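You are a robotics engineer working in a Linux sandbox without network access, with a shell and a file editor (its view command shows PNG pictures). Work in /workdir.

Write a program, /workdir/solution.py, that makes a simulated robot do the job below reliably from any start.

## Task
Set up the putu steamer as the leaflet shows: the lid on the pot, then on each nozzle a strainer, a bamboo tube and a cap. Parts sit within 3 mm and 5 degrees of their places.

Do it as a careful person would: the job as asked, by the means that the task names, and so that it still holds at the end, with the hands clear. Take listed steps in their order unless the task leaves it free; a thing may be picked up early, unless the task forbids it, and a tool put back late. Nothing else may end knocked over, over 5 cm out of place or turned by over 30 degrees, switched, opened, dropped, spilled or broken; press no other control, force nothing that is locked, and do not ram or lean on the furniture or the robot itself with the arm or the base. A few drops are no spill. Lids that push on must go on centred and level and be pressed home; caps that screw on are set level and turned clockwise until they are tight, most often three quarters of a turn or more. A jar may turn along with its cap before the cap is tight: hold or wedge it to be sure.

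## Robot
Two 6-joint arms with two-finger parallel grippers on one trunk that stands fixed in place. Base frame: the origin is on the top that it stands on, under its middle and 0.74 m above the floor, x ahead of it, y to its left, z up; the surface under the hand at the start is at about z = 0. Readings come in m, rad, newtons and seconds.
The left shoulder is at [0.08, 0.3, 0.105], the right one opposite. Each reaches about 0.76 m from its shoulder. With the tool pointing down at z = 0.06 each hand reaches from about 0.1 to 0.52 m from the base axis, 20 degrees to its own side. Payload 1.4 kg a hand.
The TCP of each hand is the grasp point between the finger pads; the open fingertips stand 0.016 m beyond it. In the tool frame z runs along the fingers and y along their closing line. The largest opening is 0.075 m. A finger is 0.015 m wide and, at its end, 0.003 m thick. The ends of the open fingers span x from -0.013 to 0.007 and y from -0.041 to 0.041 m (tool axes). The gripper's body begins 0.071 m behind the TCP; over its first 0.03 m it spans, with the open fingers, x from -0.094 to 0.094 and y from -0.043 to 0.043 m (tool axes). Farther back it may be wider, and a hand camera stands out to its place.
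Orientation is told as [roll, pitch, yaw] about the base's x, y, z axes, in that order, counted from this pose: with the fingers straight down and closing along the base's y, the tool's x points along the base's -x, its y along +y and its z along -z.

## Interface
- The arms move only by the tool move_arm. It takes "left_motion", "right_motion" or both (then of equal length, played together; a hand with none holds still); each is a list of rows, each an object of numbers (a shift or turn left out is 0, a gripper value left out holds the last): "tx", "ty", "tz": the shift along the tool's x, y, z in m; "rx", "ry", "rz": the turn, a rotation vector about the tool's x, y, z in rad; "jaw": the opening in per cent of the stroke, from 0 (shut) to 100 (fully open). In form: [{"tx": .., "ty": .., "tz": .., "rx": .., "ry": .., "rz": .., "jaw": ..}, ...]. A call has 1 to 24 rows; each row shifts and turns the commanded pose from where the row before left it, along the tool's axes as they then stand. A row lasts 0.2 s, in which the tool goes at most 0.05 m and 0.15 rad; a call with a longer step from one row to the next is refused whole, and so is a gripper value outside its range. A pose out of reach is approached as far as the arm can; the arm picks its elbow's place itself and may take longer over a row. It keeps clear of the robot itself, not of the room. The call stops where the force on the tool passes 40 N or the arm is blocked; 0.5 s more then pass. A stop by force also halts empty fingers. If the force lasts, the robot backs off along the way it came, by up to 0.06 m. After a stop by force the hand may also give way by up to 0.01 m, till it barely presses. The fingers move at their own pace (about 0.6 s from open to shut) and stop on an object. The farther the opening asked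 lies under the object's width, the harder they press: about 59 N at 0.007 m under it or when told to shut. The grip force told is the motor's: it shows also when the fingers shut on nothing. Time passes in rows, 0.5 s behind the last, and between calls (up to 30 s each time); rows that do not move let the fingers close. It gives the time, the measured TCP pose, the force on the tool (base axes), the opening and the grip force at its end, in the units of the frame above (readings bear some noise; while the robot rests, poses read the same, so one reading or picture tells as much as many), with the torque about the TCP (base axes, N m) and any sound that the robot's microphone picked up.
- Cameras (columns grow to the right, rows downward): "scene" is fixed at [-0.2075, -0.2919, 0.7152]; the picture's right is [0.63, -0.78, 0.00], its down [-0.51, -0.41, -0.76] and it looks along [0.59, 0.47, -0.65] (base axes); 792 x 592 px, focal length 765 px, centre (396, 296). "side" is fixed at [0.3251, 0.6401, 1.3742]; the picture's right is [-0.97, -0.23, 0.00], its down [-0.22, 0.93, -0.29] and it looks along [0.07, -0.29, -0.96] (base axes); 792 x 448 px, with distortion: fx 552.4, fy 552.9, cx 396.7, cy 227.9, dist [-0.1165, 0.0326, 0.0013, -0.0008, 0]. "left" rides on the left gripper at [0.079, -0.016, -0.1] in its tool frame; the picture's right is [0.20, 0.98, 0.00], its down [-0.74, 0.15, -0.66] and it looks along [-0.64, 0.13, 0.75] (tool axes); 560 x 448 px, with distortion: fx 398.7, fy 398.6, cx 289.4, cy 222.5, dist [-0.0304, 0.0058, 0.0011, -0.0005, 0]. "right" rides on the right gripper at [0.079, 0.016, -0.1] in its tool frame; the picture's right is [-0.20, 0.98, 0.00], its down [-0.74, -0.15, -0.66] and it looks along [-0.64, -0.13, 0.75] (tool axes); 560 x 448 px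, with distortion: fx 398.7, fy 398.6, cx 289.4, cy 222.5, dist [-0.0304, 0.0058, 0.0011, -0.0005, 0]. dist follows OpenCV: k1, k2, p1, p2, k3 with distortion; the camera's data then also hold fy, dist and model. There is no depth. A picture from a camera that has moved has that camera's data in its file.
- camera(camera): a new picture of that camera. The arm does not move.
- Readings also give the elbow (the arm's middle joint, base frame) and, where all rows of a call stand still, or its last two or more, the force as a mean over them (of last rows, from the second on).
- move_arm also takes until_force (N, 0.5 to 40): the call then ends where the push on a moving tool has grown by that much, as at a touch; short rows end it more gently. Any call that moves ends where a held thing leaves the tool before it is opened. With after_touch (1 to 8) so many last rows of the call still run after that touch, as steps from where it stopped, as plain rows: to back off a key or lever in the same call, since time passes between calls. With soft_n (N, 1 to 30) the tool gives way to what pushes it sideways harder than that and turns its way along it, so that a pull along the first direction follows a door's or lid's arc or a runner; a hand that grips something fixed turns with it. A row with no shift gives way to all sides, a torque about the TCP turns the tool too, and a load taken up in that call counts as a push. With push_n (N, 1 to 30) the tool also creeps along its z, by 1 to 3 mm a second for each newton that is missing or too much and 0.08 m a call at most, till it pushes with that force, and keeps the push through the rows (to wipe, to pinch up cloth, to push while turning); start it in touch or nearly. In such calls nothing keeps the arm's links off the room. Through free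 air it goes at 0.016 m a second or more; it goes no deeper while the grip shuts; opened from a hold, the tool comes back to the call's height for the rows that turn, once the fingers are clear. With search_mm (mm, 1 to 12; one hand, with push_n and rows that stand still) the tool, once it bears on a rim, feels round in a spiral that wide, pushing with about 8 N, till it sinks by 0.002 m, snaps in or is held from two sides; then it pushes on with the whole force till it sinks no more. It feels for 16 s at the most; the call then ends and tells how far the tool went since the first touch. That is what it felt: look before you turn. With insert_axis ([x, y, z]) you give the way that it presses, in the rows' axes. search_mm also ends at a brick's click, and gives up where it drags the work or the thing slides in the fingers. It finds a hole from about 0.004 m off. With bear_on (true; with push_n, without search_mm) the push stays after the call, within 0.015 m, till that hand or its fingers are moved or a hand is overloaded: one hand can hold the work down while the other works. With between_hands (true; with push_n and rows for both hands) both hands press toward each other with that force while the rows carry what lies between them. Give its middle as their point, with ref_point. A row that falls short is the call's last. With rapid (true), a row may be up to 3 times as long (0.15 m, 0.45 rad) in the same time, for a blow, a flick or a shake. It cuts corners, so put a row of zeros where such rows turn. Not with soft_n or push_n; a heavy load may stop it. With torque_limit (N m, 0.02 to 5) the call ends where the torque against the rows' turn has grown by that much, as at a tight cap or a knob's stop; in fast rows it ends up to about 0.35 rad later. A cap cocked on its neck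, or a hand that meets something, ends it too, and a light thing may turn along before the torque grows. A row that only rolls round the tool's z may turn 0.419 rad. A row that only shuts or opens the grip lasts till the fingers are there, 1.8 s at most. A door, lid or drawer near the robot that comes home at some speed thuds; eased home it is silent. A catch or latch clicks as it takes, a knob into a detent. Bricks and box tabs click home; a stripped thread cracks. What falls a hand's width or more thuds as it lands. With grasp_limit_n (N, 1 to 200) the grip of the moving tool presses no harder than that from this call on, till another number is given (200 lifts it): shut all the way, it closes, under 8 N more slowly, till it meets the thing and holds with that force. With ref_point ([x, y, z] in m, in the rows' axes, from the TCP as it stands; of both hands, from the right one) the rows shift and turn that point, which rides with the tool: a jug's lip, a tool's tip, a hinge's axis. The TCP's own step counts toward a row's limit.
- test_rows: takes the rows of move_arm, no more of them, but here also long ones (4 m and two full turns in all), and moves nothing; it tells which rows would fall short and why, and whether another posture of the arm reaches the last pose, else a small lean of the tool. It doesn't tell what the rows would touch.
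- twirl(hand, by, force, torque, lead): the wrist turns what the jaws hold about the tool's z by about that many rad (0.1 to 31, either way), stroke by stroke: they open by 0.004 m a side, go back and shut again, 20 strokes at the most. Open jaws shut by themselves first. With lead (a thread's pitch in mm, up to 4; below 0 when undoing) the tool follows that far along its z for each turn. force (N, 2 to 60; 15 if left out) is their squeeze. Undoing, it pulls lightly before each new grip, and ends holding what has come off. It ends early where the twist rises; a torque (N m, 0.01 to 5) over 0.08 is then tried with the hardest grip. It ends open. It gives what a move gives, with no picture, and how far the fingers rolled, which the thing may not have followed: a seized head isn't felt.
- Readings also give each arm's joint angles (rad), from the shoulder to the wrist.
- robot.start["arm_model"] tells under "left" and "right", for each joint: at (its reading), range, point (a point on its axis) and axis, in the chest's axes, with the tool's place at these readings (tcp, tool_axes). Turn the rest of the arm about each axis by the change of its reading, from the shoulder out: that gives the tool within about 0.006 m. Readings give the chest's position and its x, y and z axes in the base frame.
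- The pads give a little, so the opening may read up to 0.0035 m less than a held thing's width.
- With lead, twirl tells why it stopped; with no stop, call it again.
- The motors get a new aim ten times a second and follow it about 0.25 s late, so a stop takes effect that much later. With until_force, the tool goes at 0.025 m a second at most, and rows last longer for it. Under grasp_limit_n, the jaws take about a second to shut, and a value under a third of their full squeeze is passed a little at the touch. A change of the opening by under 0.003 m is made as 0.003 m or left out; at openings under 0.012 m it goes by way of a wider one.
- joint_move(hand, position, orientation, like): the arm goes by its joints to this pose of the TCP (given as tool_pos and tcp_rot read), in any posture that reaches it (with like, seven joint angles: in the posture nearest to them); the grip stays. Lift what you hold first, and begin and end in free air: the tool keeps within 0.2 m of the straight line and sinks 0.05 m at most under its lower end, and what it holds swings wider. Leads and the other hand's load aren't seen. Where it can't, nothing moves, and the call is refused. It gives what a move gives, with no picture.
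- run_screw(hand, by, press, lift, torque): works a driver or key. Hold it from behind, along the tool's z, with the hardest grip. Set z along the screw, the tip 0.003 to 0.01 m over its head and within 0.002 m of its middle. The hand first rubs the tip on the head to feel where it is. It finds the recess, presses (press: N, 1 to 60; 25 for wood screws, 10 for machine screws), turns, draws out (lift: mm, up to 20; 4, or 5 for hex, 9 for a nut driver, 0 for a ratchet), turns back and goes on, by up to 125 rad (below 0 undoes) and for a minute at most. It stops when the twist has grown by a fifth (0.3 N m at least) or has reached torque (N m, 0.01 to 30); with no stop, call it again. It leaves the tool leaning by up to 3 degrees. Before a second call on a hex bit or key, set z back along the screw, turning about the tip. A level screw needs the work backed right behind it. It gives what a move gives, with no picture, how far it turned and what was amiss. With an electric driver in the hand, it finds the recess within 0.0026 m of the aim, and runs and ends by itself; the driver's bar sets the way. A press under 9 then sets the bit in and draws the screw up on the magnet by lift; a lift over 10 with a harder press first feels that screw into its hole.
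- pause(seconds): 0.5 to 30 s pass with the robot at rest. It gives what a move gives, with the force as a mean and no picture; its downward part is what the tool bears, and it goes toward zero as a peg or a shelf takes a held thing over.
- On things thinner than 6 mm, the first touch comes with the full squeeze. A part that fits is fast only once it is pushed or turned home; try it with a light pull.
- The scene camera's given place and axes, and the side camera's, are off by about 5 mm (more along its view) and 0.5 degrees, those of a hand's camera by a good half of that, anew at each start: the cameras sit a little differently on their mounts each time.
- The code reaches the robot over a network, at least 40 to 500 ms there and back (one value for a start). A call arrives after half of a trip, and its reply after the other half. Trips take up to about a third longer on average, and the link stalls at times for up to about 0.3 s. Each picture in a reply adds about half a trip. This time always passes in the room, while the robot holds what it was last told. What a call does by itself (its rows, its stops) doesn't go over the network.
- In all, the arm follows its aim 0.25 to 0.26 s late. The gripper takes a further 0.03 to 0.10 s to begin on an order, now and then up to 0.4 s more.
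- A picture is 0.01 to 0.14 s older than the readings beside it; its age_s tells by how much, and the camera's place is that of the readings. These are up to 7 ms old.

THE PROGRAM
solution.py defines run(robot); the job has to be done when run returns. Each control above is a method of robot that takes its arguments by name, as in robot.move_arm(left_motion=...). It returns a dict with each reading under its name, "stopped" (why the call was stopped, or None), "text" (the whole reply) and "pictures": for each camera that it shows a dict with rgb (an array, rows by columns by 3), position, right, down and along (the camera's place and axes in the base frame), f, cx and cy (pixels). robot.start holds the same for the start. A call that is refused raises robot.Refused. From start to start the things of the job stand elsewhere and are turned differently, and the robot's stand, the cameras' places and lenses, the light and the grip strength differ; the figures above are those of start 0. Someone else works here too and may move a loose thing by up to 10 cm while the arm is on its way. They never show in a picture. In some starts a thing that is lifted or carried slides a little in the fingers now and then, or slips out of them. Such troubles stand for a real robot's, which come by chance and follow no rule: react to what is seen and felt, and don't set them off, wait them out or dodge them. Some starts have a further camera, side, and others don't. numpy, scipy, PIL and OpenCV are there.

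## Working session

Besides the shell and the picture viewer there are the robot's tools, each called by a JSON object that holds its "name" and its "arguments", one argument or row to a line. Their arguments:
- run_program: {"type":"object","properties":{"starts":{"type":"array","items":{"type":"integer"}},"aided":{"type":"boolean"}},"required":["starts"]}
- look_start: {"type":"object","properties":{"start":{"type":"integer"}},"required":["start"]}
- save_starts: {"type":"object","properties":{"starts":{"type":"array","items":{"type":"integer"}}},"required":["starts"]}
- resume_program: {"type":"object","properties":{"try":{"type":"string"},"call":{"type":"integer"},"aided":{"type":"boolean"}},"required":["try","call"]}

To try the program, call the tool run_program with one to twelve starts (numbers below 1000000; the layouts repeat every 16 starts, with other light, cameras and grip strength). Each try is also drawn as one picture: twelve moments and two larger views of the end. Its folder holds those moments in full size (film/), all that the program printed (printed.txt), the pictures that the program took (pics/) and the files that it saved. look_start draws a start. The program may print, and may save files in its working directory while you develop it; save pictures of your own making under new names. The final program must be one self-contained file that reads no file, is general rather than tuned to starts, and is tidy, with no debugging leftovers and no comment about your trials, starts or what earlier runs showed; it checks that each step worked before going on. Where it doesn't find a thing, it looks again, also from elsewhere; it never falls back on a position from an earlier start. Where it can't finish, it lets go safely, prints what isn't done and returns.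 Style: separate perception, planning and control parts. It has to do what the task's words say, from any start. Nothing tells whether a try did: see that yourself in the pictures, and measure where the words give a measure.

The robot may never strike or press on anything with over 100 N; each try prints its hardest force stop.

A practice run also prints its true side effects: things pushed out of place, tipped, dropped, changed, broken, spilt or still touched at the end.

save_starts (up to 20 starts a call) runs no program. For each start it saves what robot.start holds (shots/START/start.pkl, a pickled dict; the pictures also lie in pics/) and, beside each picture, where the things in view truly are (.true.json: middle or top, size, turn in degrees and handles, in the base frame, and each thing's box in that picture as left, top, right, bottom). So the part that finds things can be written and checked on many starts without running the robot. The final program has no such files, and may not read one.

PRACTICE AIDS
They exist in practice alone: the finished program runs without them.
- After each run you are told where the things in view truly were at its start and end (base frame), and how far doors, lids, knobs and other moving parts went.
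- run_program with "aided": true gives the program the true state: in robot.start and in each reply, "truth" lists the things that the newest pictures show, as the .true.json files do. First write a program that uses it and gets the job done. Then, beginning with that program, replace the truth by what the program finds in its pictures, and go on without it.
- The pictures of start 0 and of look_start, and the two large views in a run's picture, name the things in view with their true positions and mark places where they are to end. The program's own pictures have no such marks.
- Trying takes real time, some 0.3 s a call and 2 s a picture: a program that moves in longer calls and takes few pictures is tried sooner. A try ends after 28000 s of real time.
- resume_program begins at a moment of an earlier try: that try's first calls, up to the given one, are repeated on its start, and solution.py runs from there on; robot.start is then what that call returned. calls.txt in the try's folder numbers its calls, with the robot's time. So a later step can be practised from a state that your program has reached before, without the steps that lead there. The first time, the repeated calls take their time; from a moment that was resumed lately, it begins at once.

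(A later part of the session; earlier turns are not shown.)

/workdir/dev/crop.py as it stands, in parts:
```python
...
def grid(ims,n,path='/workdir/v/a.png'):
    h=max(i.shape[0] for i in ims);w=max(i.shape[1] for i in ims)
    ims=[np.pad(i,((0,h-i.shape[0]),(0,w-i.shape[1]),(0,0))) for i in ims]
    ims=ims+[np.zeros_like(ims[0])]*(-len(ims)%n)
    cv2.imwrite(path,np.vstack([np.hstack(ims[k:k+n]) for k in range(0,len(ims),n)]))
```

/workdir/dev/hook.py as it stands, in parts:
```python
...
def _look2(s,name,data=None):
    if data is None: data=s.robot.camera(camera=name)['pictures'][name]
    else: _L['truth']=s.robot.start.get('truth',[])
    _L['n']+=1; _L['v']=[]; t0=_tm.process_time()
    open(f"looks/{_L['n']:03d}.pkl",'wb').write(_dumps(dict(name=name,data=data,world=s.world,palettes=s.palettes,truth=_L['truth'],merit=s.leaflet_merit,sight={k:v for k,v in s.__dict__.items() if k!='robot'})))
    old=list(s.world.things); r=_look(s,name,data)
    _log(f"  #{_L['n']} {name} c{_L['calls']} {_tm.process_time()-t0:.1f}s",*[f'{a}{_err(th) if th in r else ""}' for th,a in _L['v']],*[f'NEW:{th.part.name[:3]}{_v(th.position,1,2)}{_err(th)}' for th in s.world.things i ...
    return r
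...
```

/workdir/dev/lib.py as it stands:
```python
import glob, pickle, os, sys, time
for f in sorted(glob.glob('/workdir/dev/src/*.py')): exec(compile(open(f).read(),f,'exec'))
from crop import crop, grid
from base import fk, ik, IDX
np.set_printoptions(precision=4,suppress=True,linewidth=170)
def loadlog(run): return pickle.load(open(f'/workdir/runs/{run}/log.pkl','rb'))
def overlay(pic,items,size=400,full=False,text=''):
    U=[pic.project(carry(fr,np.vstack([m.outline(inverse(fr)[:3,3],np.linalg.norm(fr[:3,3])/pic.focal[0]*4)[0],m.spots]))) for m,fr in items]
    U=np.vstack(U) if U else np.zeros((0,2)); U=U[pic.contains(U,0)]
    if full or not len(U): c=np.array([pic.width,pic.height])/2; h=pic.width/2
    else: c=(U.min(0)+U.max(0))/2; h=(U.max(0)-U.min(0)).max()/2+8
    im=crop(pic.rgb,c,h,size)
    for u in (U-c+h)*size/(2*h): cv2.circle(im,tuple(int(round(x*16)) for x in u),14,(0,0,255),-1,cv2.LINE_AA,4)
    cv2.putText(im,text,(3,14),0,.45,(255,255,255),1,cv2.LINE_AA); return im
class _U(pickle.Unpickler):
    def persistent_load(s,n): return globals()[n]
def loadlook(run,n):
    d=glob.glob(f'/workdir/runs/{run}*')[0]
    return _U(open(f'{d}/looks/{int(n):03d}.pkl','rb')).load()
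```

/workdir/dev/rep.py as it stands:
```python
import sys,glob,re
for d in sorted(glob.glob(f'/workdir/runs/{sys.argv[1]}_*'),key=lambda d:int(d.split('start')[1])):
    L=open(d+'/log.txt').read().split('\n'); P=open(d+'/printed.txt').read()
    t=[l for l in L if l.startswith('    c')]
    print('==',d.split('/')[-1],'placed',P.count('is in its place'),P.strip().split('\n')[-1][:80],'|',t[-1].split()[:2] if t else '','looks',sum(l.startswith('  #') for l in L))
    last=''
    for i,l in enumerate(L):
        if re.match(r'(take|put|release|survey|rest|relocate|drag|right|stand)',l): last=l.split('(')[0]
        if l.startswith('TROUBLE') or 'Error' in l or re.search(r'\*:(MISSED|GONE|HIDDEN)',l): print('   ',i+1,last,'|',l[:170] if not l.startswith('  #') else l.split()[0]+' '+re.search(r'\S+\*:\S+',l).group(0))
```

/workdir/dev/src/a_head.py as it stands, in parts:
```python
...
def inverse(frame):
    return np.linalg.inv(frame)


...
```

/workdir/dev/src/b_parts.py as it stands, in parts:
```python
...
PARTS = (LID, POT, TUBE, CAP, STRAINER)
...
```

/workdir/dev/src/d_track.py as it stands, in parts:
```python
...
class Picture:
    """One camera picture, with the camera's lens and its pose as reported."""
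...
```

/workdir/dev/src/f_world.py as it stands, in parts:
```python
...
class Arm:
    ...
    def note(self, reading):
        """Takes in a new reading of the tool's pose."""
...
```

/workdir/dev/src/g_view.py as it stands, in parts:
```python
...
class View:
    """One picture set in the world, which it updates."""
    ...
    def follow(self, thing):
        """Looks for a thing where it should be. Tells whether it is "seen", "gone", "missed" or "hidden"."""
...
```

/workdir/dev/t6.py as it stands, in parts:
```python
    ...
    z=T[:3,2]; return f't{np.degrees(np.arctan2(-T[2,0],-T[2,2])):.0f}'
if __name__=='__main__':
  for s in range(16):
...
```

{"name": "run_program", "arguments": {
  "starts": [2,3,4,6,7,8],
  "aided": true
}}

```text
start 2: the program ran to its end; ended at 278 s after 236 calls; force stops 0; side effects: none; picture: runs/009_start2/film.png
truly, at the start (base frame, m): putu pot middle [0.409, 0.199, 0.038], turned -135.0 degrees; nozzle lid middle [0.665, 0.38, 0.019], turned -127.0 degrees; brass strainer middle [0.276, 0.343, 0.007], turned 125.0 degrees; bamboo tube middle [0.312, 0.026, 0.04], turned -7.0 degrees; wooden cap middle [0.153, 0.175, 0.015], turned 106.0 degrees; brass strainer middle [0.502, 0.322, 0.007], turned 18.0 degrees; bamboo tube middle [0.23, 0.067, 0.04], turned 85.0 degrees; wooden cap middle [0.459, -0.136, 0.015], turned 66.0 degrees; brass strainer middle [0.587, 0.549, 0.007], turned -55.0 degrees; bamboo tube middle [0.408, -0.017, 0.04], turned 172.0 degrees; wooden cap middle [0.271, 0.134, 0.015], turned -42.0 degrees; steamer leaflet middle [0.694, 0.04, 0.133], turned -132.0 degrees
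truly, at the end (base frame, m): putu pot middle [0.409, 0.199, 0.038], turned -135.0 degrees; nozzle lid middle [0.41, 0.2, 0.086], turned -150.0 degrees; brass strainer middle [0.442, 0.146, 0.097], turned 89.0 degrees; bamboo tube middle [0.312, 0.026, 0.04], turned -7.0 degrees; wooden cap middle [0.153, 0.175, 0.015], turned 106.0 degrees; brass strainer middle [0.502, 0.322, 0.007], turned 18.0 degrees; bamboo tube middle [0.23, 0.067, 0.04], turned 85.0 degrees; wooden cap middle [0.459, -0.136, 0.015], turned 66.0 degrees; brass strainer middle [0.441, 0.253, 0.097], turned -103.0 degrees; bamboo tube middle [0.408, -0.017, 0.04], turned 172.0 degrees; wooden cap middle [0.271, 0.134, 0.015], turned -42.0 degrees; steamer leaflet middle [0.694, 0.04, 0.133], turned -132.0 degrees
A lid is in its place.
A strainer is in its place.
Trouble: the strainer isn't seen where it was
A strainer is in its place.
Trouble: the strainer isn't seen where it was
Trouble: the strainer isn't seen where it was
Trouble: the strainer isn't seen where it was
Trouble: the strainer isn't seen where it was
Trouble: the strainer isn't seen where it was
Trouble: the strainer isn't seen where it was
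Trouble: the strainer isn't seen where it was
Trouble: the strainer isn't seen where it was
Trouble: the strainer isn't seen where it was
Trouble: the strainer isn't seen where it was
Not done: something.

start 3: the program ran to its end; ended at 463 s after 272 calls; force stops 0; side effects: none; picture: runs/009_start3/film.png
truly, at the start (base frame, m): putu pot middle [0.456, 0.286, 0.038], turned -124.0 degrees; nozzle lid middle [0.676, 0.427, 0.019], turned 134.0 degrees; brass strainer middle [0.604, 0.576, 0.007], turned 160.0 degrees; bamboo tube middle [0.372, 0.034, 0.04], turned 117.0 degrees; wooden cap middle [0.253, 0.118, 0.015], turned -5.0 degrees; brass strainer middle [0.499, 0.484, 0.007], turned -155.0 degrees; bamboo tube middle [0.104, 0.094, 0.04], turned 127.0 degrees; wooden cap middle [0.151, 0.18, 0.015], turned -128.0 degrees; brass strainer middle [0.573, 0.655, 0.007], turned -36.0 degrees; bamboo tube middle [0.302, 0.205, 0.04], turned -167.0 degrees; wooden cap middle [0.292, -0.041, 0.015], turned 147.0 degrees; steamer leaflet middle [0.659, 0.032, 0.133], turned -134.0 degrees
truly, at the end (base frame, m): putu pot middle [0.456, 0.286, 0.038], turned -124.0 degrees; nozzle lid middle [0.457, 0.286, 0.086], turned 138.0 degrees; bamboo tube middle [0.518, 0.273, 0.118], turned 153.0 degrees; wooden cap middle [0.439, 0.346, 0.165], turned 43.0 degrees; bamboo tube middle [0.417, 0.24, 0.118], turned -174.0 degrees; wooden cap middle [0.418, 0.24, 0.165], turned -153.0 degrees; brass strainer middle [0.417, 0.239, 0.097], turned -84.0 degrees; bamboo tube middle [0.438, 0.345, 0.118], turned -130.0 degrees; wooden cap middle [0.519, 0.273, 0.165], turned -153.0 degrees
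A lid is in its place.
A strainer is in its place.
A strainer is in its place.
A strainer is in its place.
A tube is in its place.
A tube is in its place.
A tube is in its place.
A cap is in its place.
A cap is in its place.
A cap is in its place.
The steamer is set up.

start 4: the program ran to its end; ended at 457 s after 292 calls; force stops 0; side effects: none; picture: runs/009_start4/film.png
truly, at the start (base frame, m): putu pot middle [0.356, 0.316, 0.038], turned 141.0 degrees; nozzle lid middle [0.643, 0.386, 0.019], turned -57.0 degrees; brass strainer middle [0.455, 0.097, 0.007], turned 109.0 degrees; bamboo tube middle [0.347, -0.112, 0.04], turned -170.0 degrees; wooden cap middle [0.269, 0.09, 0.015], turned 109.0 degrees; brass strainer middle [0.536, 0.154, 0.007], turned 155.0 degrees; bamboo tube middle [0.48, 0.197, 0.04], turned -48.0 degrees; wooden cap middle [0.344, 0.048, 0.015], turned -138.0 degrees; brass strainer middle [0.439, 0.47, 0.007], turned 120.0 degrees; bamboo tube middle [0.121, 0.082, 0.04], turned -64.0 degrees; wooden cap middle [0.248, -0.008, 0.015], turned -133.0 degrees; steamer leaflet middle [0.673, 0.044, 0.133], turned -137.0 degrees
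truly, at the end (base frame, m): putu pot middle [0.356, 0.316, 0.038], turned 141.0 degrees; nozzle lid middle [0.355, 0.315, 0.086], turned -66.0 degrees; bamboo tube middle [0.305, 0.352, 0.118], turned -97.0 degrees; wooden cap middle [0.348, 0.255, 0.165], turned 146.0 degrees; brass strainer middle [0.306, 0.352, 0.097], turned -169.0 degrees; bamboo tube middle [0.412, 0.34, 0.118], turned -24.0 degrees; wooden cap middle [0.306, 0.353, 0.165], turned -90.0 degrees; bamboo tube middle [0.348, 0.254, 0.118], turned -4.0 degrees; wooden cap middle [0.413, 0.34, 0.165], turned -62.0 degrees
solution.py:1076: RuntimeWarning: invalid value encountered in scalar divide
  dark = self.dark = self.brightness(middle).min() / np.median(plate)
Trouble: the pot isn't found
A lid is in its place.
A strainer is in its place.
A strainer is in its place.
A strainer is in its place.
A tube is in its place.
A tube is in its place.
A tube is in its place.
A cap is in its place.
A cap is in its place.
A cap is in its place.
The steamer is set up.

start 6: the program ran to its end; ended at 258 s after 204 calls; force stops 0; side effects: none; picture: runs/009_start6/film.png
truly, at the start (base frame, m): putu pot middle [0.351, 0.329, 0.038], turned 133.0 degrees; nozzle lid middle [0.683, 0.403, 0.019], turned -136.0 degrees; brass strainer middle [0.536, 0.597, 0.007], turned 159.0 degrees; bamboo tube middle [0.212, -0.048, 0.04], turned 40.0 degrees; wooden cap middle [0.407, 0.157, 0.015], turned -160.0 degrees; brass strainer middle [0.48, 0.429, 0.007], turned -16.0 degrees; bamboo tube middle [0.289, 0.047, 0.04], turned -75.0 degrees; wooden cap middle [0.162, 0.362, 0.015], turned 64.0 degrees; brass strainer middle [0.429, 0.548, 0.007], turned 39.0 degrees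; bamboo tube middle [0.207, 0.134, 0.04], turned -92.0 degrees; wooden cap middle [0.055, 0.098, 0.015], turned -156.0 degrees; steamer leaflet middle [0.553, 0.022, 0.133], turned -123.0 degrees
truly, at the end (base frame, m): putu pot middle [0.351, 0.329, 0.038], turned 133.0 degrees; nozzle lid middle [0.352, 0.328, 0.086], turned -139.0 degrees; brass strainer middle [0.536, 0.597, 0.007], turned 159.0 degrees; bamboo tube middle [0.212, -0.048, 0.04], turned 40.0 degrees; wooden cap middle [0.407, 0.157, 0.015], turned -160.0 degrees; brass strainer middle [0.48, 0.429, 0.007], turned -16.0 degrees; bamboo tube middle [0.289, 0.047, 0.04], turned -75.0 degrees; brass strainer middle [0.394, 0.282, 0.097], turned 4.0 degrees; bamboo tube middle [0.207, 0.134, 0.04], turned -92.0 degrees; wooden cap middle [0.055, 0.098, 0.015], turned -156.0 degrees; steamer leaflet middle [0.553, 0.022, 0.133], turned -123.0 degrees
A lid is in its place.
A strainer is in its place.
Trouble: the strainer isn't seen where it was
Trouble: the strainer isn't seen where it was
Trouble: the strainer isn't seen where it was
Trouble: the strainer isn't seen where it was
Trouble: the strainer isn't seen where it was
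Trouble: the strainer isn't seen where it was
Trouble: the strainer isn't seen where it was
Trouble: the strainer isn't seen where it was
Trouble: the strainer isn't seen where it was
Trouble: the strainer isn't seen where it was
Trouble: the strainer isn't seen where it was
Trouble: the strainer isn't seen where it was
Not done: something.

start 7: the program crashed; ended at 99 s after 68 calls; force stops 0; side effects: putu lid is still touched; picture: runs/009_start7/film.png
truly, at the start (base frame, m): putu pot middle [0.376, 0.306, 0.038], turned -41.0 degrees; nozzle lid middle [0.691, 0.378, 0.019], turned -131.0 degrees; brass strainer middle [0.485, 0.571, 0.007], turned 39.0 degrees; bamboo tube middle [0.235, -0.11, 0.04], turned -126.0 degrees; wooden cap middle [0.354, 0.077, 0.015], turned 167.0 degrees; brass strainer middle [0.575, 0.17, 0.007], turned 168.0 degrees; bamboo tube middle [0.208, 0.171, 0.04], turned -113.0 degrees; wooden cap middle [0.437, -0.029, 0.015], turned 28.0 degrees; brass strainer middle [0.465, 0.466, 0.007], turned -143.0 degrees; bamboo tube middle [0.452, 0.133, 0.04], turned 143.0 degrees; wooden cap middle [0.344, -0.072, 0.015], turned -148.0 degrees; steamer leaflet middle [0.646, -0.059, 0.133], turned -139.0 degrees
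truly, at the end (base frame, m): putu pot middle [0.376, 0.306, 0.038], turned -40.0 degrees; nozzle lid middle [0.378, 0.304, 0.098], turned -138.0 degrees; brass strainer middle [0.485, 0.571, 0.007], turned 39.0 degrees; bamboo tube middle [0.235, -0.11, 0.04], turned -126.0 degrees; wooden cap middle [0.354, 0.077, 0.015], turned 167.0 degrees; brass strainer middle [0.575, 0.17, 0.007], turned 168.0 degrees; bamboo tube middle [0.208, 0.171, 0.04], turned -113.0 degrees; wooden cap middle [0.437, -0.029, 0.015], turned 28.0 degrees; brass strainer middle [0.465, 0.466, 0.007], turned -143.0 degrees; bamboo tube middle [0.452, 0.133, 0.04], turned 143.0 degrees; wooden cap middle [0.344, -0.072, 0.015], turned -148.0 degrees; steamer leaflet middle [0.646, -0.059, 0.133], turned -139.0 degrees
solution.py:1076: RuntimeWarning: invalid value encountered in scalar divide
  dark = self.dark = self.brightness(middle).min() / np.median(plate)
Trouble: the lid doesn't go into its seat
Traceback (most recent call last):
  File "solution.py", line 1582, in do
    self.fill(part, seats)
    ~~~~~~~~~^^^^^^^^^^^^^
  File "solution.py", line 1837, in g
    return f(s,*a,**k)
  File "solution.py", line 1623, in fill
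    self.put(thing, seat)
    ~~~~~~~~^^^^^^^^^^^^^
  File "solution.py", line 1837, in g
    return f(s,*a,**k)
  File "solution.py", line 1738, in put
    raise Trouble(f"the {part.name} doesn't go into its seat")
<run_path>.Trouble: the lid doesn't go into its seat

During handling of the above exception, another exception occurred:

Traceback (most recent call last):
  File "solution.py", line 1847, in run
    try: _run(_R(robot))
         ~~~~^^^^^^^^^^^
  File "solution.py", line 1773, in run
    left = Job(robot).do()
  File "solution.py", line 1585, in do
    self.recover()
    ~~~~~~~~~~~~^^
  File "solution.py", line 1837, in g
    return f(s,*a,**k)
  File "solution.py", line 1762, in recover
    raise SystemError("still held")
SystemError: still held

start 8: the program ran to its end; ended at 284 s after 226 calls; force stops 0; side effects: none; picture: runs/009_start8/film.png
truly, at the start (base frame, m): putu pot middle [0.389, 0.238, 0.038], turned 46.0 degrees; nozzle lid middle [0.646, 0.315, 0.019], turned -128.0 degrees; brass strainer middle [0.265, 0.098, 0.007], turned 18.0 degrees; bamboo tube middle [0.179, 0.024, 0.04], turned 54.0 degrees; wooden cap middle [0.257, -0.025, 0.015], turned 170.0 degrees; brass strainer middle [0.424, 0.442, 0.007], turned -101.0 degrees; bamboo tube middle [0.534, 0.146, 0.04], turned 22.0 degrees; wooden cap middle [0.411, -0.058, 0.015], turned -26.0 degrees; brass strainer middle [0.47, 0.372, 0.007], turned -148.0 degrees; bamboo tube middle [0.063, 0.085, 0.04], turned -127.0 degrees; wooden cap middle [0.43, 0.051, 0.015], turned 170.0 degrees; steamer leaflet middle [0.683, -0.032, 0.133], turned -135.0 degrees
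truly, at the end (base frame, m): putu pot middle [0.389, 0.238, 0.038], turned 46.0 degrees; nozzle lid middle [0.388, 0.237, 0.086], turned -138.0 degrees; brass strainer middle [0.408, 0.296, 0.097], turned 78.0 degrees; bamboo tube middle [0.179, 0.024, 0.04], turned 54.0 degrees; wooden cap middle [0.257, -0.025, 0.015], turned 170.0 degrees; brass strainer middle [0.43, 0.191, 0.097], turned -137.0 degrees; bamboo tube middle [0.534, 0.146, 0.04], turned 22.0 degrees; wooden cap middle [0.411, -0.058, 0.015], turned -26.0 degrees; brass strainer middle [0.47, 0.372, 0.007], turned -148.0 degrees; bamboo tube middle [0.063, 0.085, 0.04], turned -127.0 degrees; wooden cap middle [0.43, 0.051, 0.015], turned 170.0 degrees; steamer leaflet middle [0.683, -0.032, 0.133], turned -135.0 degrees
solution.py:1076: RuntimeWarning: invalid value encountered in scalar divide
  dark = self.dark = self.brightness(middle).min() / np.median(plate)
A lid is in its place.
A strainer is in its place.
A strainer is in its place.
Trouble: the strainer isn't seen where it was
Trouble: the strainer isn't seen where it was
Trouble: the strainer isn't seen where it was
Trouble: the strainer isn't seen where it was
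Trouble: the strainer isn't seen where it was
Trouble: the strainer isn't seen where it was
Trouble: the strainer isn't seen where it was
Trouble: the strainer isn't seen where it was
Trouble: the strainer isn't seen where it was
Trouble: the strainer isn't seen where it was
Trouble: the strainer isn't seen where it was
Not done: something.
```

```bash
cd /workdir/dev; python rep.py 009
```

```text
== 009_start2 placed 3 Not done: something. | ['c233', '278s'] looks 128
    118 take strainer[0.590 0.545 -0.000]  | TROUBLE the strainer isn't seen where it was
    169 take strainer[0.504 0.318 0.000]  | TROUBLE the strainer isn't seen where it was
    187 take strainer[0.504 0.317 0.000]  | TROUBLE the strainer isn't seen where it was
    205 take strainer[0.504 0.318 0.000]  | TROUBLE the strainer isn't seen where it was
    223 take strainer[0.503 0.318 0.000]  | TROUBLE the strainer isn't seen where it was
    241 take strainer[0.503 0.318 0.000]  | TROUBLE the strainer isn't seen where it was
    259 take strainer[0.503 0.318 0.000]  | TROUBLE the strainer isn't seen where it was
    277 take strainer[0.503 0.318 0.000]  | TROUBLE the strainer isn't seen where it was
    295 take strainer[0.503 0.318 0.000]  | TROUBLE the strainer isn't seen where it was
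    313 take strainer[0.503 0.318 0.000]  | TROUBLE the strainer isn't seen where it was
    331 take strainer[0.503 0.318 0.000]  | TROUBLE the strainer isn't seen where it was
== 009_start3 placed 10 The steamer is set up. | ['c272', '463s'] looks 112
== 009_start4 placed 10 The steamer is set up. | ['c292', '457s'] looks 125
    33 survey  | TROUBLE the pot isn't found
== 009_start6 placed 2 Not done: something. | ['c201', '257s'] looks 117
    111 take strainer[0.473 0.430 0.000]  | TROUBLE the strainer isn't seen where it was
    126 take strainer[0.473 0.430 0.000]  | TROUBLE the strainer isn't seen where it was
    144 take strainer[0.473 0.430 0.000]  | TROUBLE the strainer isn't seen where it was
    162 take strainer[0.473 0.430 0.000]  | TROUBLE the strainer isn't seen where it was
    177 take strainer[0.473 0.430 0.000]  | TROUBLE the strainer isn't seen where it was
    195 take strainer[0.473 0.430 0.000]  | TROUBLE the strainer isn't seen where it was
    210 take strainer[0.473 0.430 0.000]  | TROUBLE the strainer isn't seen where it was
    228 take strainer[0.473 0.430 0.000]  | TROUBLE the strainer isn't seen where it was
    243 take strainer[0.473 0.430 0.000]  | TROUBLE the strainer isn't seen where it was
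    261 take strainer[0.473 0.430 0.000]  | TROUBLE the strainer isn't seen where it was
    276 take strainer[0.473 0.430 0.000]  | TROUBLE the strainer isn't seen where it was
    294 take strainer[0.473 0.429 0.000]  | TROUBLE the strainer isn't seen where it was
== 009_start7 placed 0 SystemError: still held | ['c68', '99s'] looks 39
    86 put lid[0.695 0.379 0.020] seatNone  | TROUBLE the lid doesn't go into its seat
    117 put lid[0.695 0.379 0.020] seatNone  |     raise SystemError("still held")
    118 put lid[0.695 0.379 0.020] seatNone  | SystemError: still held
== 009_start8 placed 3 Not done: something. | ['c223', '283s'] looks 123
    139 take strainer[0.466 0.373 0.000]  | TROUBLE the strainer isn't seen where it was
    157 take strainer[0.466 0.373 0.000]  | TROUBLE the strainer isn't seen where it was
    175 take strainer[0.466 0.373 0.000]  | TROUBLE the strainer isn't seen where it was
    193 take strainer[0.466 0.373 0.000]  | TROUBLE the strainer isn't seen where it was
    211 take strainer[0.466 0.373 0.000]  | TROUBLE the strainer isn't seen where it was
    229 take strainer[0.466 0.373 0.000]  | TROUBLE the strainer isn't seen where it was
    247 take strainer[0.466 0.373 0.000]  | TROUBLE the strainer isn't seen where it was
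    265 take strainer[0.466 0.374 0.000]  | TROUBLE the strainer isn't seen where it was
    283 take strainer[0.466 0.374 0.000]  | TROUBLE the strainer isn't seen where it was
    301 take strainer[0.466 0.374 0.000]  | TROUBLE the strainer isn't seen where it was
    319 take strainer[0.466 0.374 0.000]  | TROUBLE the strainer isn't seen where it was
```

```bash
cd /workdir/dev; sed -n '160,186p' ../runs/009_start2/log.txt | grep "#.*left" | cut -c1-200;  sed -n '100,112p' ../runs/009_start6/log.txt | grep "#.*left" | cut -c1-200; sed -n '130,140p' ../runs/009_start8/log.txt | grep "#.*left"| cut -c1-200
cat > vl.py <<'E'
# view looks: vl.py size cols run:n[:part] ...
from lib import *
def replay(run,n):
    d=loadlook(run,n); w=d['world']; pic=Picture(d['data']); arm=w.arms.get(d['name'])
    if arm: arm.note(pic.reported@inverse(arm.mount))
    return d,w,View(w,d['name'],pic,d['palettes'][d['name']])
if __name__=='__main__':
  ims=[]; size=int(sys.argv[1])
  for a in sys.argv[3:]:
    run,n,*p=a.split(':'); d,w,v=replay(run+'' if '_' in run else run,n); items=[]; txt=a+' '
    for th in sorted(w.things,key=lambda t:PARTS.index(t.part)):
        v.last=None; r=v.follow(th)
        if v.last is not None and (not p or p[0]=='all' or th.part.name.startswith(p[0])): items.append((th.part,v.last.frame)); txt+=f'{th.part.name[:3]}:{r[0]}{v.last.support:.2f} '
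    if p and p[0] not in('all','none') and items: items=[min(items,key=lambda i:np.linalg.norm(i[1][:3,3]))]
    im=overlay(v.picture,items,size,full=not p or p[0] in('all','none'),text=txt)
    ims.append(im[::-1,::-1].copy() if 0 else im)
  grid(ims,int(sys.argv[2]))
E
sed -i "s#d=glob.glob(f'/workdir/runs/{run}\*')\[0\]#d='/workdir/runs/'+run.replace('.','_start')#" lib.py; cat crop.py
```

```text
  #61 left c120 0.1s str:0.83s16[2 -4 -0]
  #62 left c123 0.1s
  #63 left c126 0.1s str:0.82s18[2 -5 -0]
  #68 left c132 0.1s str:0.83s17[2 -5 -0]
  #69 left c135 0.1s
  #41 left c79 0.1s str:1.00s16[-7 1 -0]
  #42 left c82 0.1s
  #49 left c98 0.2s str:0.84s17[-4 1 -0]
  #50 left c101 0.1s
import cv2, numpy as np
def crop(im,c,h,size=500,g=0.7):
    im=(255*(im[:,:,::-1]/255.)**g).astype(np.uint8)
    k=size/(2*h); M=np.float32([[k,0,-(c[0]-h)*k],[0,k,-(c[1]-h)*k]])
    return cv2.warpAffine(im,M,(size,size),flags=cv2.INTER_CUBIC)
def grid(ims,n,path='/workdir/v/a.png'):
    h=max(i.shape[0] for i in ims);w=max(i.shape[1] for i in ims)
    ims=[np.pad(i,((0,h-i.shape[0]),(0,w-i.shape[1]),(0,0))) for i in ims]
    ims=ims+[np.zeros_like(ims[0])]*(-len(ims)%n)
    cv2.imwrite(path,np.vstack([np.hstack(ims[k:k+n]) for k in range(0,len(ims),n)]))
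```

```bash
cd /workdir/dev; python vl.py 420 4 009.2:61 009.2:62 009.6:41 009.6:42 009.8:49 009.8:50 009.4:5 009.4:9; sed -n '1,40p' ../runs/009_start4/log.txt | cut -c1-330; sed -n '36,88p' ../runs/009_start7/log.txt | cut -c1-120 | grep -v "side\|scene"
```

```text
begin (cpu 0)
  #1 scene c0 3.5s NEW:lid[0.66 0.38 0.00][17 -6 -1] NEW:tub[0.35 -0.11 0.00][5 4 0] NEW:tub[0.12 0.09 0.00][3 6 0] NEW:tub[0.49 0.20 0.00][8 7 0] NEW:cap[0.25 -0.00 0.00][0 4 0] NEW:cap[0.27 0.10 0.00][3 6 0] NEW:cap[0.35 0.05 0.00][4 4 0] NEW:str[0.54 0.16 0.00][4 6 -0] NEW:str[0.46 0.10 0.00][1 3 -0]
  #2 side c0 1.3s lid:0.66[17 -6 -1] tub:0.77[5 4 0] tub:0.63[3 6 0] tub:0.56[8 7 0] NEW:cap[0.26 -0.01 0.00][8 -4 0] NEW:cap[0.28 0.08 0.00][7 -6 0] NEW:cap[0.35 0.04 0.00][8 -4 0] NEW:str[0.44 0.47 0.00][5 -2 -0] DEL:cap[0.25 -0.00 0.00] DEL:cap[0.27 0.10 0.00] DEL:cap[0.35 0.05 0.00]
  #3 left c0 1.0s lid:0.52[9 1 -1] str:MISSED0.34s18
  #4 right c0 0.4s
    c1 7s l j0 at[395.5 299.0 112.1] t-2 err F[1 -0 -0] gap75.0 
    c2 9s l m8 at[378.8 298.8 205.0] t15 err[0.4 -0.4 -1.0] F[1 -0 0] gap75.0 
  #5 left c3 1.0s lid:HIDDEN0.59x81 tub:0.67[-1 -2 -0] str:0.82[3 -3 -0] str:0.86s19[-16 -3 -0]
    c4 11s r j0 at[394.4 -296.5 108.3] t-4 err F[0 -1 -0] gap75.0 
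    c5 13s r m8 at[378.0 -296.3 199.5] t12 err[-0.2 0.3 -3.1] F[-0 1 -2] gap75.0 
  #6 right c6 0.4s
rest (cpu 8)
    c7 16s r m8 at[328.8 -299.5 254.7] t35 err[0.0 0.5 0.3] F[1 -1 1] gap75.0 
  #7 scene c8 1.3s lid:0.79x30[-3 -7 -1] tub:0.85[3 6 0] tub:0.78x28[-3 -9 -0] cap:0.74[8 -4 0] str:0.91[4 6 -0] str:0.90[-2 -10 -1] NEW:cap[0.27 0.08 0.00][-1 -14 0] NEW:cap[0.34 0.04 0.00][0 -12 0] DEL:cap[0.28 0.08 0.00] DEL:cap[0.35 0.04 0.00]
  #8 side c9 1.1s lid:0.69[-2 -8 -1] tub:0.77[5 4 0] tub:0.65[3 6 0] cap:0.71[-1 -14 0] cap:0.70[0 -12 0] str:0.93[-4 -7 -0] NEW:cap[0.24 -0.02 0.00][-4 -8 0] DEL:cap[0.26 -0.01 0.00]
survey (cpu 10)
    c10 23s l m15 at[189.8 76.3 160.6] t5 err[1.4 0.1 0.2] F[1 0 1] gap75.0 
  #9 left c11 0.9s tub:0.76[-7 -0 0] tub:0.89x17[-2 1 0] cap:0.74[-5 2 -0] cap:0.71[-6 1 0] cap:0.75[-6 1 0] str:0.92[-2 1 -0]
    c12 28s l m8 at[110.4 136.9 139.1] t7 err[-0.6 -1.0 1.1] F[2 -0 -0] gap75.0 
  #10 left c13 0.8s tub:0.85[-5 -2 0] tub:0.74[-5 0 -0] cap:0.69[-5 1 0] cap:0.73[-5 -1 0] cap:0.71[-5 -1 -0]
    c14 33s l m16 at[402.1 105.5 177.1] t15 err[-1.2 -0.2 1.1] F[-2 -0 0] gap75.0 
  #11 left c15 0.3s tub:0.73[-2 1 0] str:0.90s19[-2 2 -0] str:0.90s19[-3 1 -1]
    c16 37s l m9 at[307.9 -5.0 144.0] t12 err[0.2 0.0 -0.2] F[2 -1 -0] gap75.0 
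  #12 left c17 0.3s tub:0.73[-5 0 0] cap:0.78[-5 1 -0] str:0.93[-3 2 -0] str:0.96s19[-4 1 -1]
    c18 41s l m10 at[357.7 152.4 165.2] t13 err[-0.2 -0.1 -1.3] F[2 -1 1] gap75.0 
  #13 left c19 0.5s tub:0.81[-5 1 0] tub:0.70[-4 1 0] cap:0.66[-5 1 -0] str:0.95[-4 2 -0] str:0.96s19[-5 1 -0]
    c20 45s l m9 at[404.7 123.6 149.4] t15 err[-1.8 1.5 -0.0] F[-1 0 -1] gap75.0 
  #14 left c21 0.3s tub:0.70[-4 2 0] str:0.93s19[-5 2 -0] str:0.91s19[-5 1 -0]
    c22 48s l m5 at[388.6 81.8 164.0] t16 err[0.1 0.8 0.2] F[-2 1 -1] gap75.0 
  #15 left c23 0.3s lid:HIDDEN0.64 tub:0.78[-4 2 0] str:0.95[-5 2 -0] str:0.90s19[-5 1 -0]
    c24 52s l m7 at[381.3 98.0 163.7] t13 err[0.6 -0.5 -2.5] F[2 -2 1] gap75.0 
  #16 left c25 0.3s tub:0.75[-4 2 -0] str:0.91s19[-5 2 -0] str:0.90s19[-6 1 -0]
TROUBLE the pot isn't found
recover (cpu 21)
    c26 53s l m1 at[380.9 96.9 163.1] t13 err[0.6 -0.5 -2.5] F[0 -0 1] gap75.0 
    c27 55s l m7 at[377.4 99.5 193.8] t13 err[-0.6 0.3 -0.3] F[-1 0 -1] gap75.0 
  #17 left c28 0.5s tub:HIDDEN0.78 tub:0.73[-4 2 -0] str:0.91[-5 2 -0] str:0.93s19[-6 1 -0]
  #18 scene c29 0.7s tub:0.81[-6 1 -0] tub:0.84[-5 1 0] cap:0.69[-5 2 -0] cap:0.75[-6 1 -0] cap:0.69[-5 1 -0] str:0.91[-5 1 -0] str:0.88[-6 1 -0]
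  #19 side c30 0.6s lid:0.71[-4 4 -1] tub:0.70[-5 2 0] tub:0.80x17[-5 3 -0] tub:0.78x17[-4 3 -0] cap:0.80[-5 2 -0] str:0.94[-6 5 -0] NEW:pot[0.35 0.32 0.00][-8 8 -1]
survey (cpu 23)
    c26 53s l m1 at[689.4 378.1 31.4] t45 err[-0.6 0.7 0.3] F[7 0 2] gap23.4 
    c27 56s l m13 at[687.6 378.0 49.7] t44 err[-1.8 0.2 -7.2] F[2 0 -4] gap23.4 
  #16 left c28 0.5s lid*:0.71[6 0 -2]t1
put lid[0.695 0.379 0.020] seatNone (cpu 19)
    c31 61s l m14 at[544.4 334.4 141.8] t44 err[-1.6 1.5 -5.6] F[1 0 -4] gap23.4 
    c32 65s l m14 at[372.4 305.9 119.4] t44 err[-2.3 1.4 -1.8] F[1 0 -4] gap23.4 
  #19 left c33 0.6s lid*:0.64[6 -1 -1]
    c36 68s l m5 at[372.4 305.0 110.5] t44 err[-2.4 1.0 0.3] F[0 -0 -6] gap23.4 
    c37 69s l m4 at[373.0 304.6 108.1] t44 err[-1.5 0.7 -2.0] F[-1 -0 -4] gap23.4 
    c38 70s l m4 at[373.9 304.0 108.2] t45 err[-0.6 0.2 -1.6] F[0 0 -4] gap23.4 
    c39 72s l m4 at[374.0 304.0 108.4] t45 err[-0.5 0.2 -1.4] F[-1 0 -5] gap23.4 
    c40 73s l m4 at[374.0 304.0 108.5] t45 err[-0.5 0.2 -1.3] F[-0 0 -5] gap23.4 
  #22 left c41 0.6s lid*:0.66[6 0 -1]
      miss [-0.7 0.2 10.7] lean 0.1
    c44 77s l m8 at[376.3 304.9 102.1] t46 err[1.7 0.4 7.6] F[-1 1 -1] gap23.4 
  #25 left c45 0.6s lid*:0.67[6 -0 -2]t1
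      miss [2.3 0.5 4.5] lean 1.1
    c48 80s l m6 at[376.3 304.9 108.2] t45 err[0.0 -0.2 -2.1] F[-0 0 -6] gap23.4 
    c49 82s l m4 at[375.3 304.5 109.1] t45 err[0.6 -0.2 -0.8] F[0 1 -5] gap23.4 
    c50 83s l m4 at[374.4 304.2 109.7] t45 err[-0.4 -0.2 -0.3] F[-1 0 -6] gap23.4 
    c51 84s l m4 at[374.4 304.3 109.7] t45 err[-0.4 -0.0 -0.3] F[1 0 -4] gap23.4 
  #28 left c52 0.6s lid*:0.67[6 0 -1]
      miss [-0.5 -0.0 11.5] lean 0.1
    c55 88s l m8 at[376.6 304.8 102.8] t46 err[1.9 0.4 8.5] F[-0 1 -2] gap23.4 
  #31 left c56 0.6s lid*:0.69[6 0 -2]t2
      miss [2.3 0.6 4.9] lean 1.3
    c59 91s l m6 at[376.3 304.6 109.5] t45 err[-0.1 -0.4 -1.4] F[-3 2 -8] gap23.4 
    c60 93s l m4 at[374.4 304.4 110.4] t45 err[-0.3 -0.4 0.5] F[-1 0 -4] gap23.4 
  #34 left c61 0.5s lid*:0.67[6 1 -1]t1
      miss [-0.4 0.0 12.4] lean 0.3
    c64 96s l m8 at[377.6 305.1 102.6] t45 err[2.9 0.6 8.3] F[-2 1 -2] gap23.4 
  #37 left c65 0.5s lid*:0.67[6 0 -2]t2
      miss [2.9 0.7 4.6] lean 1.4
    c68 99s l m6 at[377.2 304.4 109.4] t45 err[0.2 -0.6 -1.2] F[0 0 -6] gap23.4 
TROUBLE the lid doesn't go into its seat
recover (cpu 28)
Traceback (most recent call last):
```

View /workdir/v/a.png

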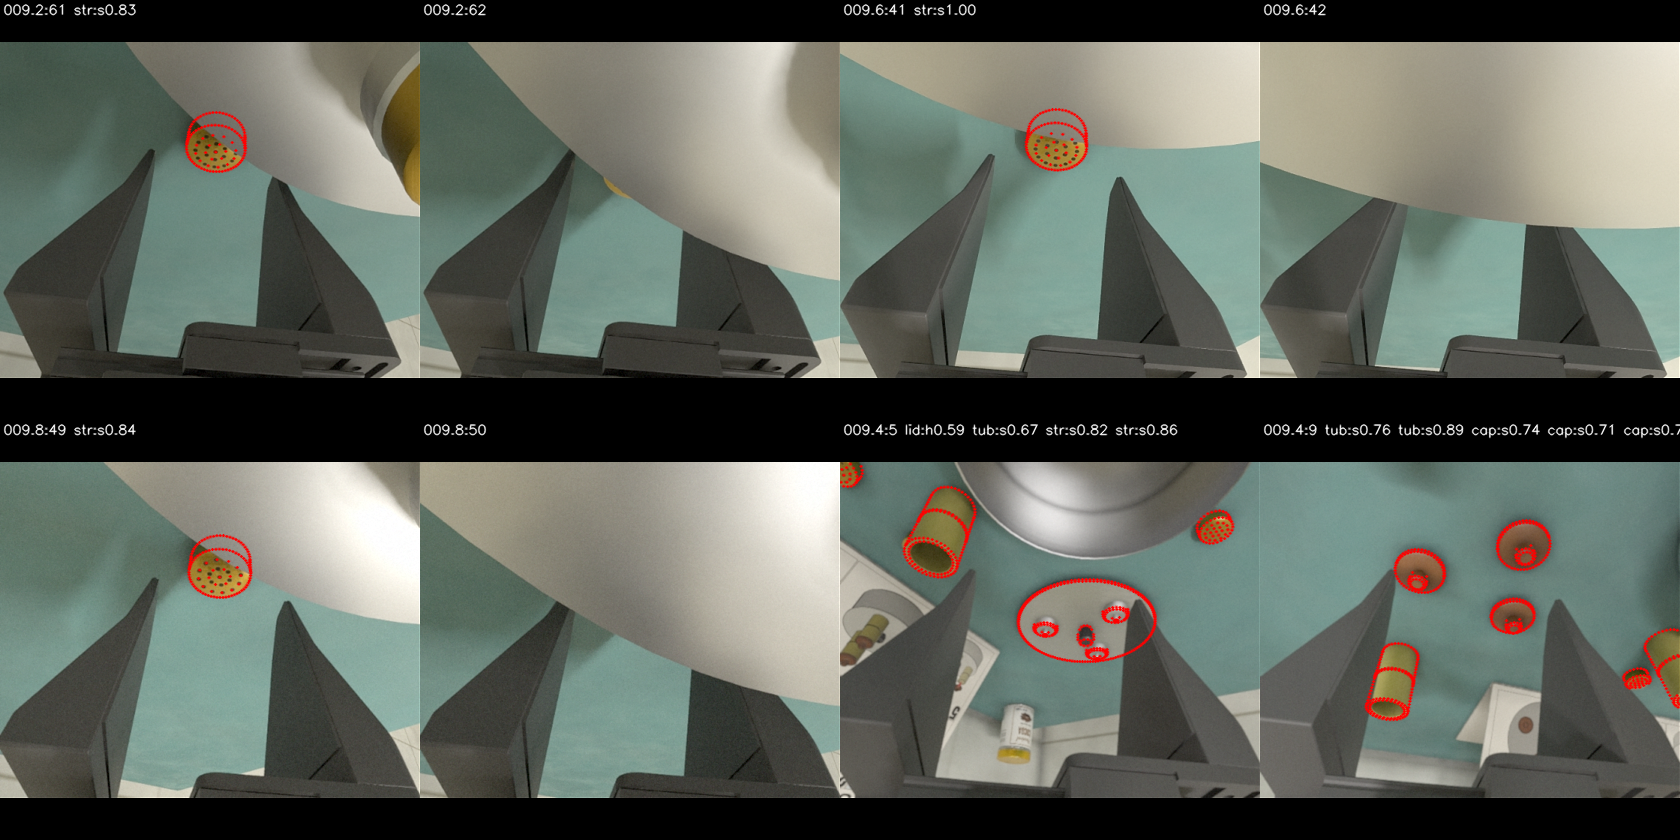

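```bash
cd /workdir/dev; grep "#" ../runs/009_start7/log.txt | grep "pot\|lid" | sed -E 's/ (tub|cap|str|NEW:(tub|cap|str)|DEL:(tub|cap|str))[^]]*\]+(\[[^]]*\])?//g' | cut -c1-150; python vl.py 560 3 009.7:7:pot 009.7:8:pot 009.7:23:lid 009.7:24:lid 009.7:26:lid 009.7:27:lid
```

```text
  #1 scene c0 3.1s NEW:lid[0.71 0.38 0.00][17 -2 -1]
  #2 side c0 1.6s lid:0.71[17 -2 -1]
  #5 left c3 1.6s lid:0.60[8 6 -1]
  #7 scene c8 1.4s lid:0.75[6 2 -1] NEW:pot[0.38 0.30 0.00][8 -6 -1]
  #8 side c9 1.3s lid:0.70[6 2 -1]
  #10 left c13 1.0s lid:0.63[6 0 -1] pot:0.83[6 1 -0]
  #12 scene c16 0.4s lid:0.77[6 1 -1] pot:0.88[6 0 -1]
  #13 side c17 0.3s lid:0.76[5 1 -1] pot:0.87x18[5 -0 -0]
  #14 left c20 0.5s lid:0.69[6 1 -1]
  #15 left c24 0.4s lid:0.76[7 0 -1]
  #16 left c28 0.5s lid*:0.71[6 0 -2]t1
  #17 scene c29 0.4s lid*:0.82[6 1 -1]t1 pot:0.80x16[6 -1 -1]
  #18 side c30 0.4s lid*:0.94[7 -0 -1]t1
  #19 left c33 0.6s lid*:0.64[6 -1 -1]
  #20 scene c34 0.4s lid*:0.80[6 -0 0]
  #21 side c35 0.3s lid*:0.93[7 1 -1]
  #22 left c41 0.6s lid*:0.66[6 0 -1]
  #23 scene c42 0.4s lid*:0.79[6 1 0]
  #24 side c43 0.3s lid*:0.96[6 1 -1]
  #25 left c45 0.6s lid*:0.67[6 -0 -2]t1
  #26 scene c46 0.4s lid*:0.83[7 0 -1]t1
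  #27 side c47 0.3s lid*:0.98[7 1 -2]t1
  #28 left c52 0.6s lid*:0.67[6 0 -1]
  #29 scene c53 0.3s lid*:0.80[6 1 -1]
  #30 side c54 0.3s lid*:0.94[6 1 -1]
  #31 left c56 0.6s lid*:0.69[6 0 -2]t2
  #32 scene c57 0.3s lid*:0.83[7 0 -1]t2
  #33 side c58 0.3s lid*:0.96[7 1 -1]t2
  #34 left c61 0.5s lid*:0.67[6 1 -1]t1
  #35 scene c62 0.3s lid*:0.77[6 1 -1]t1
  #36 side c63 0.3s lid*:0.96[6 1 -1]t1
  #37 left c65 0.5s lid*:0.67[6 0 -2]t2
  #38 scene c66 0.4s lid*:0.74[6 1 -1]t2
  #39 side c67 0.3s lid*:0.97[6 1 -2]t2
```

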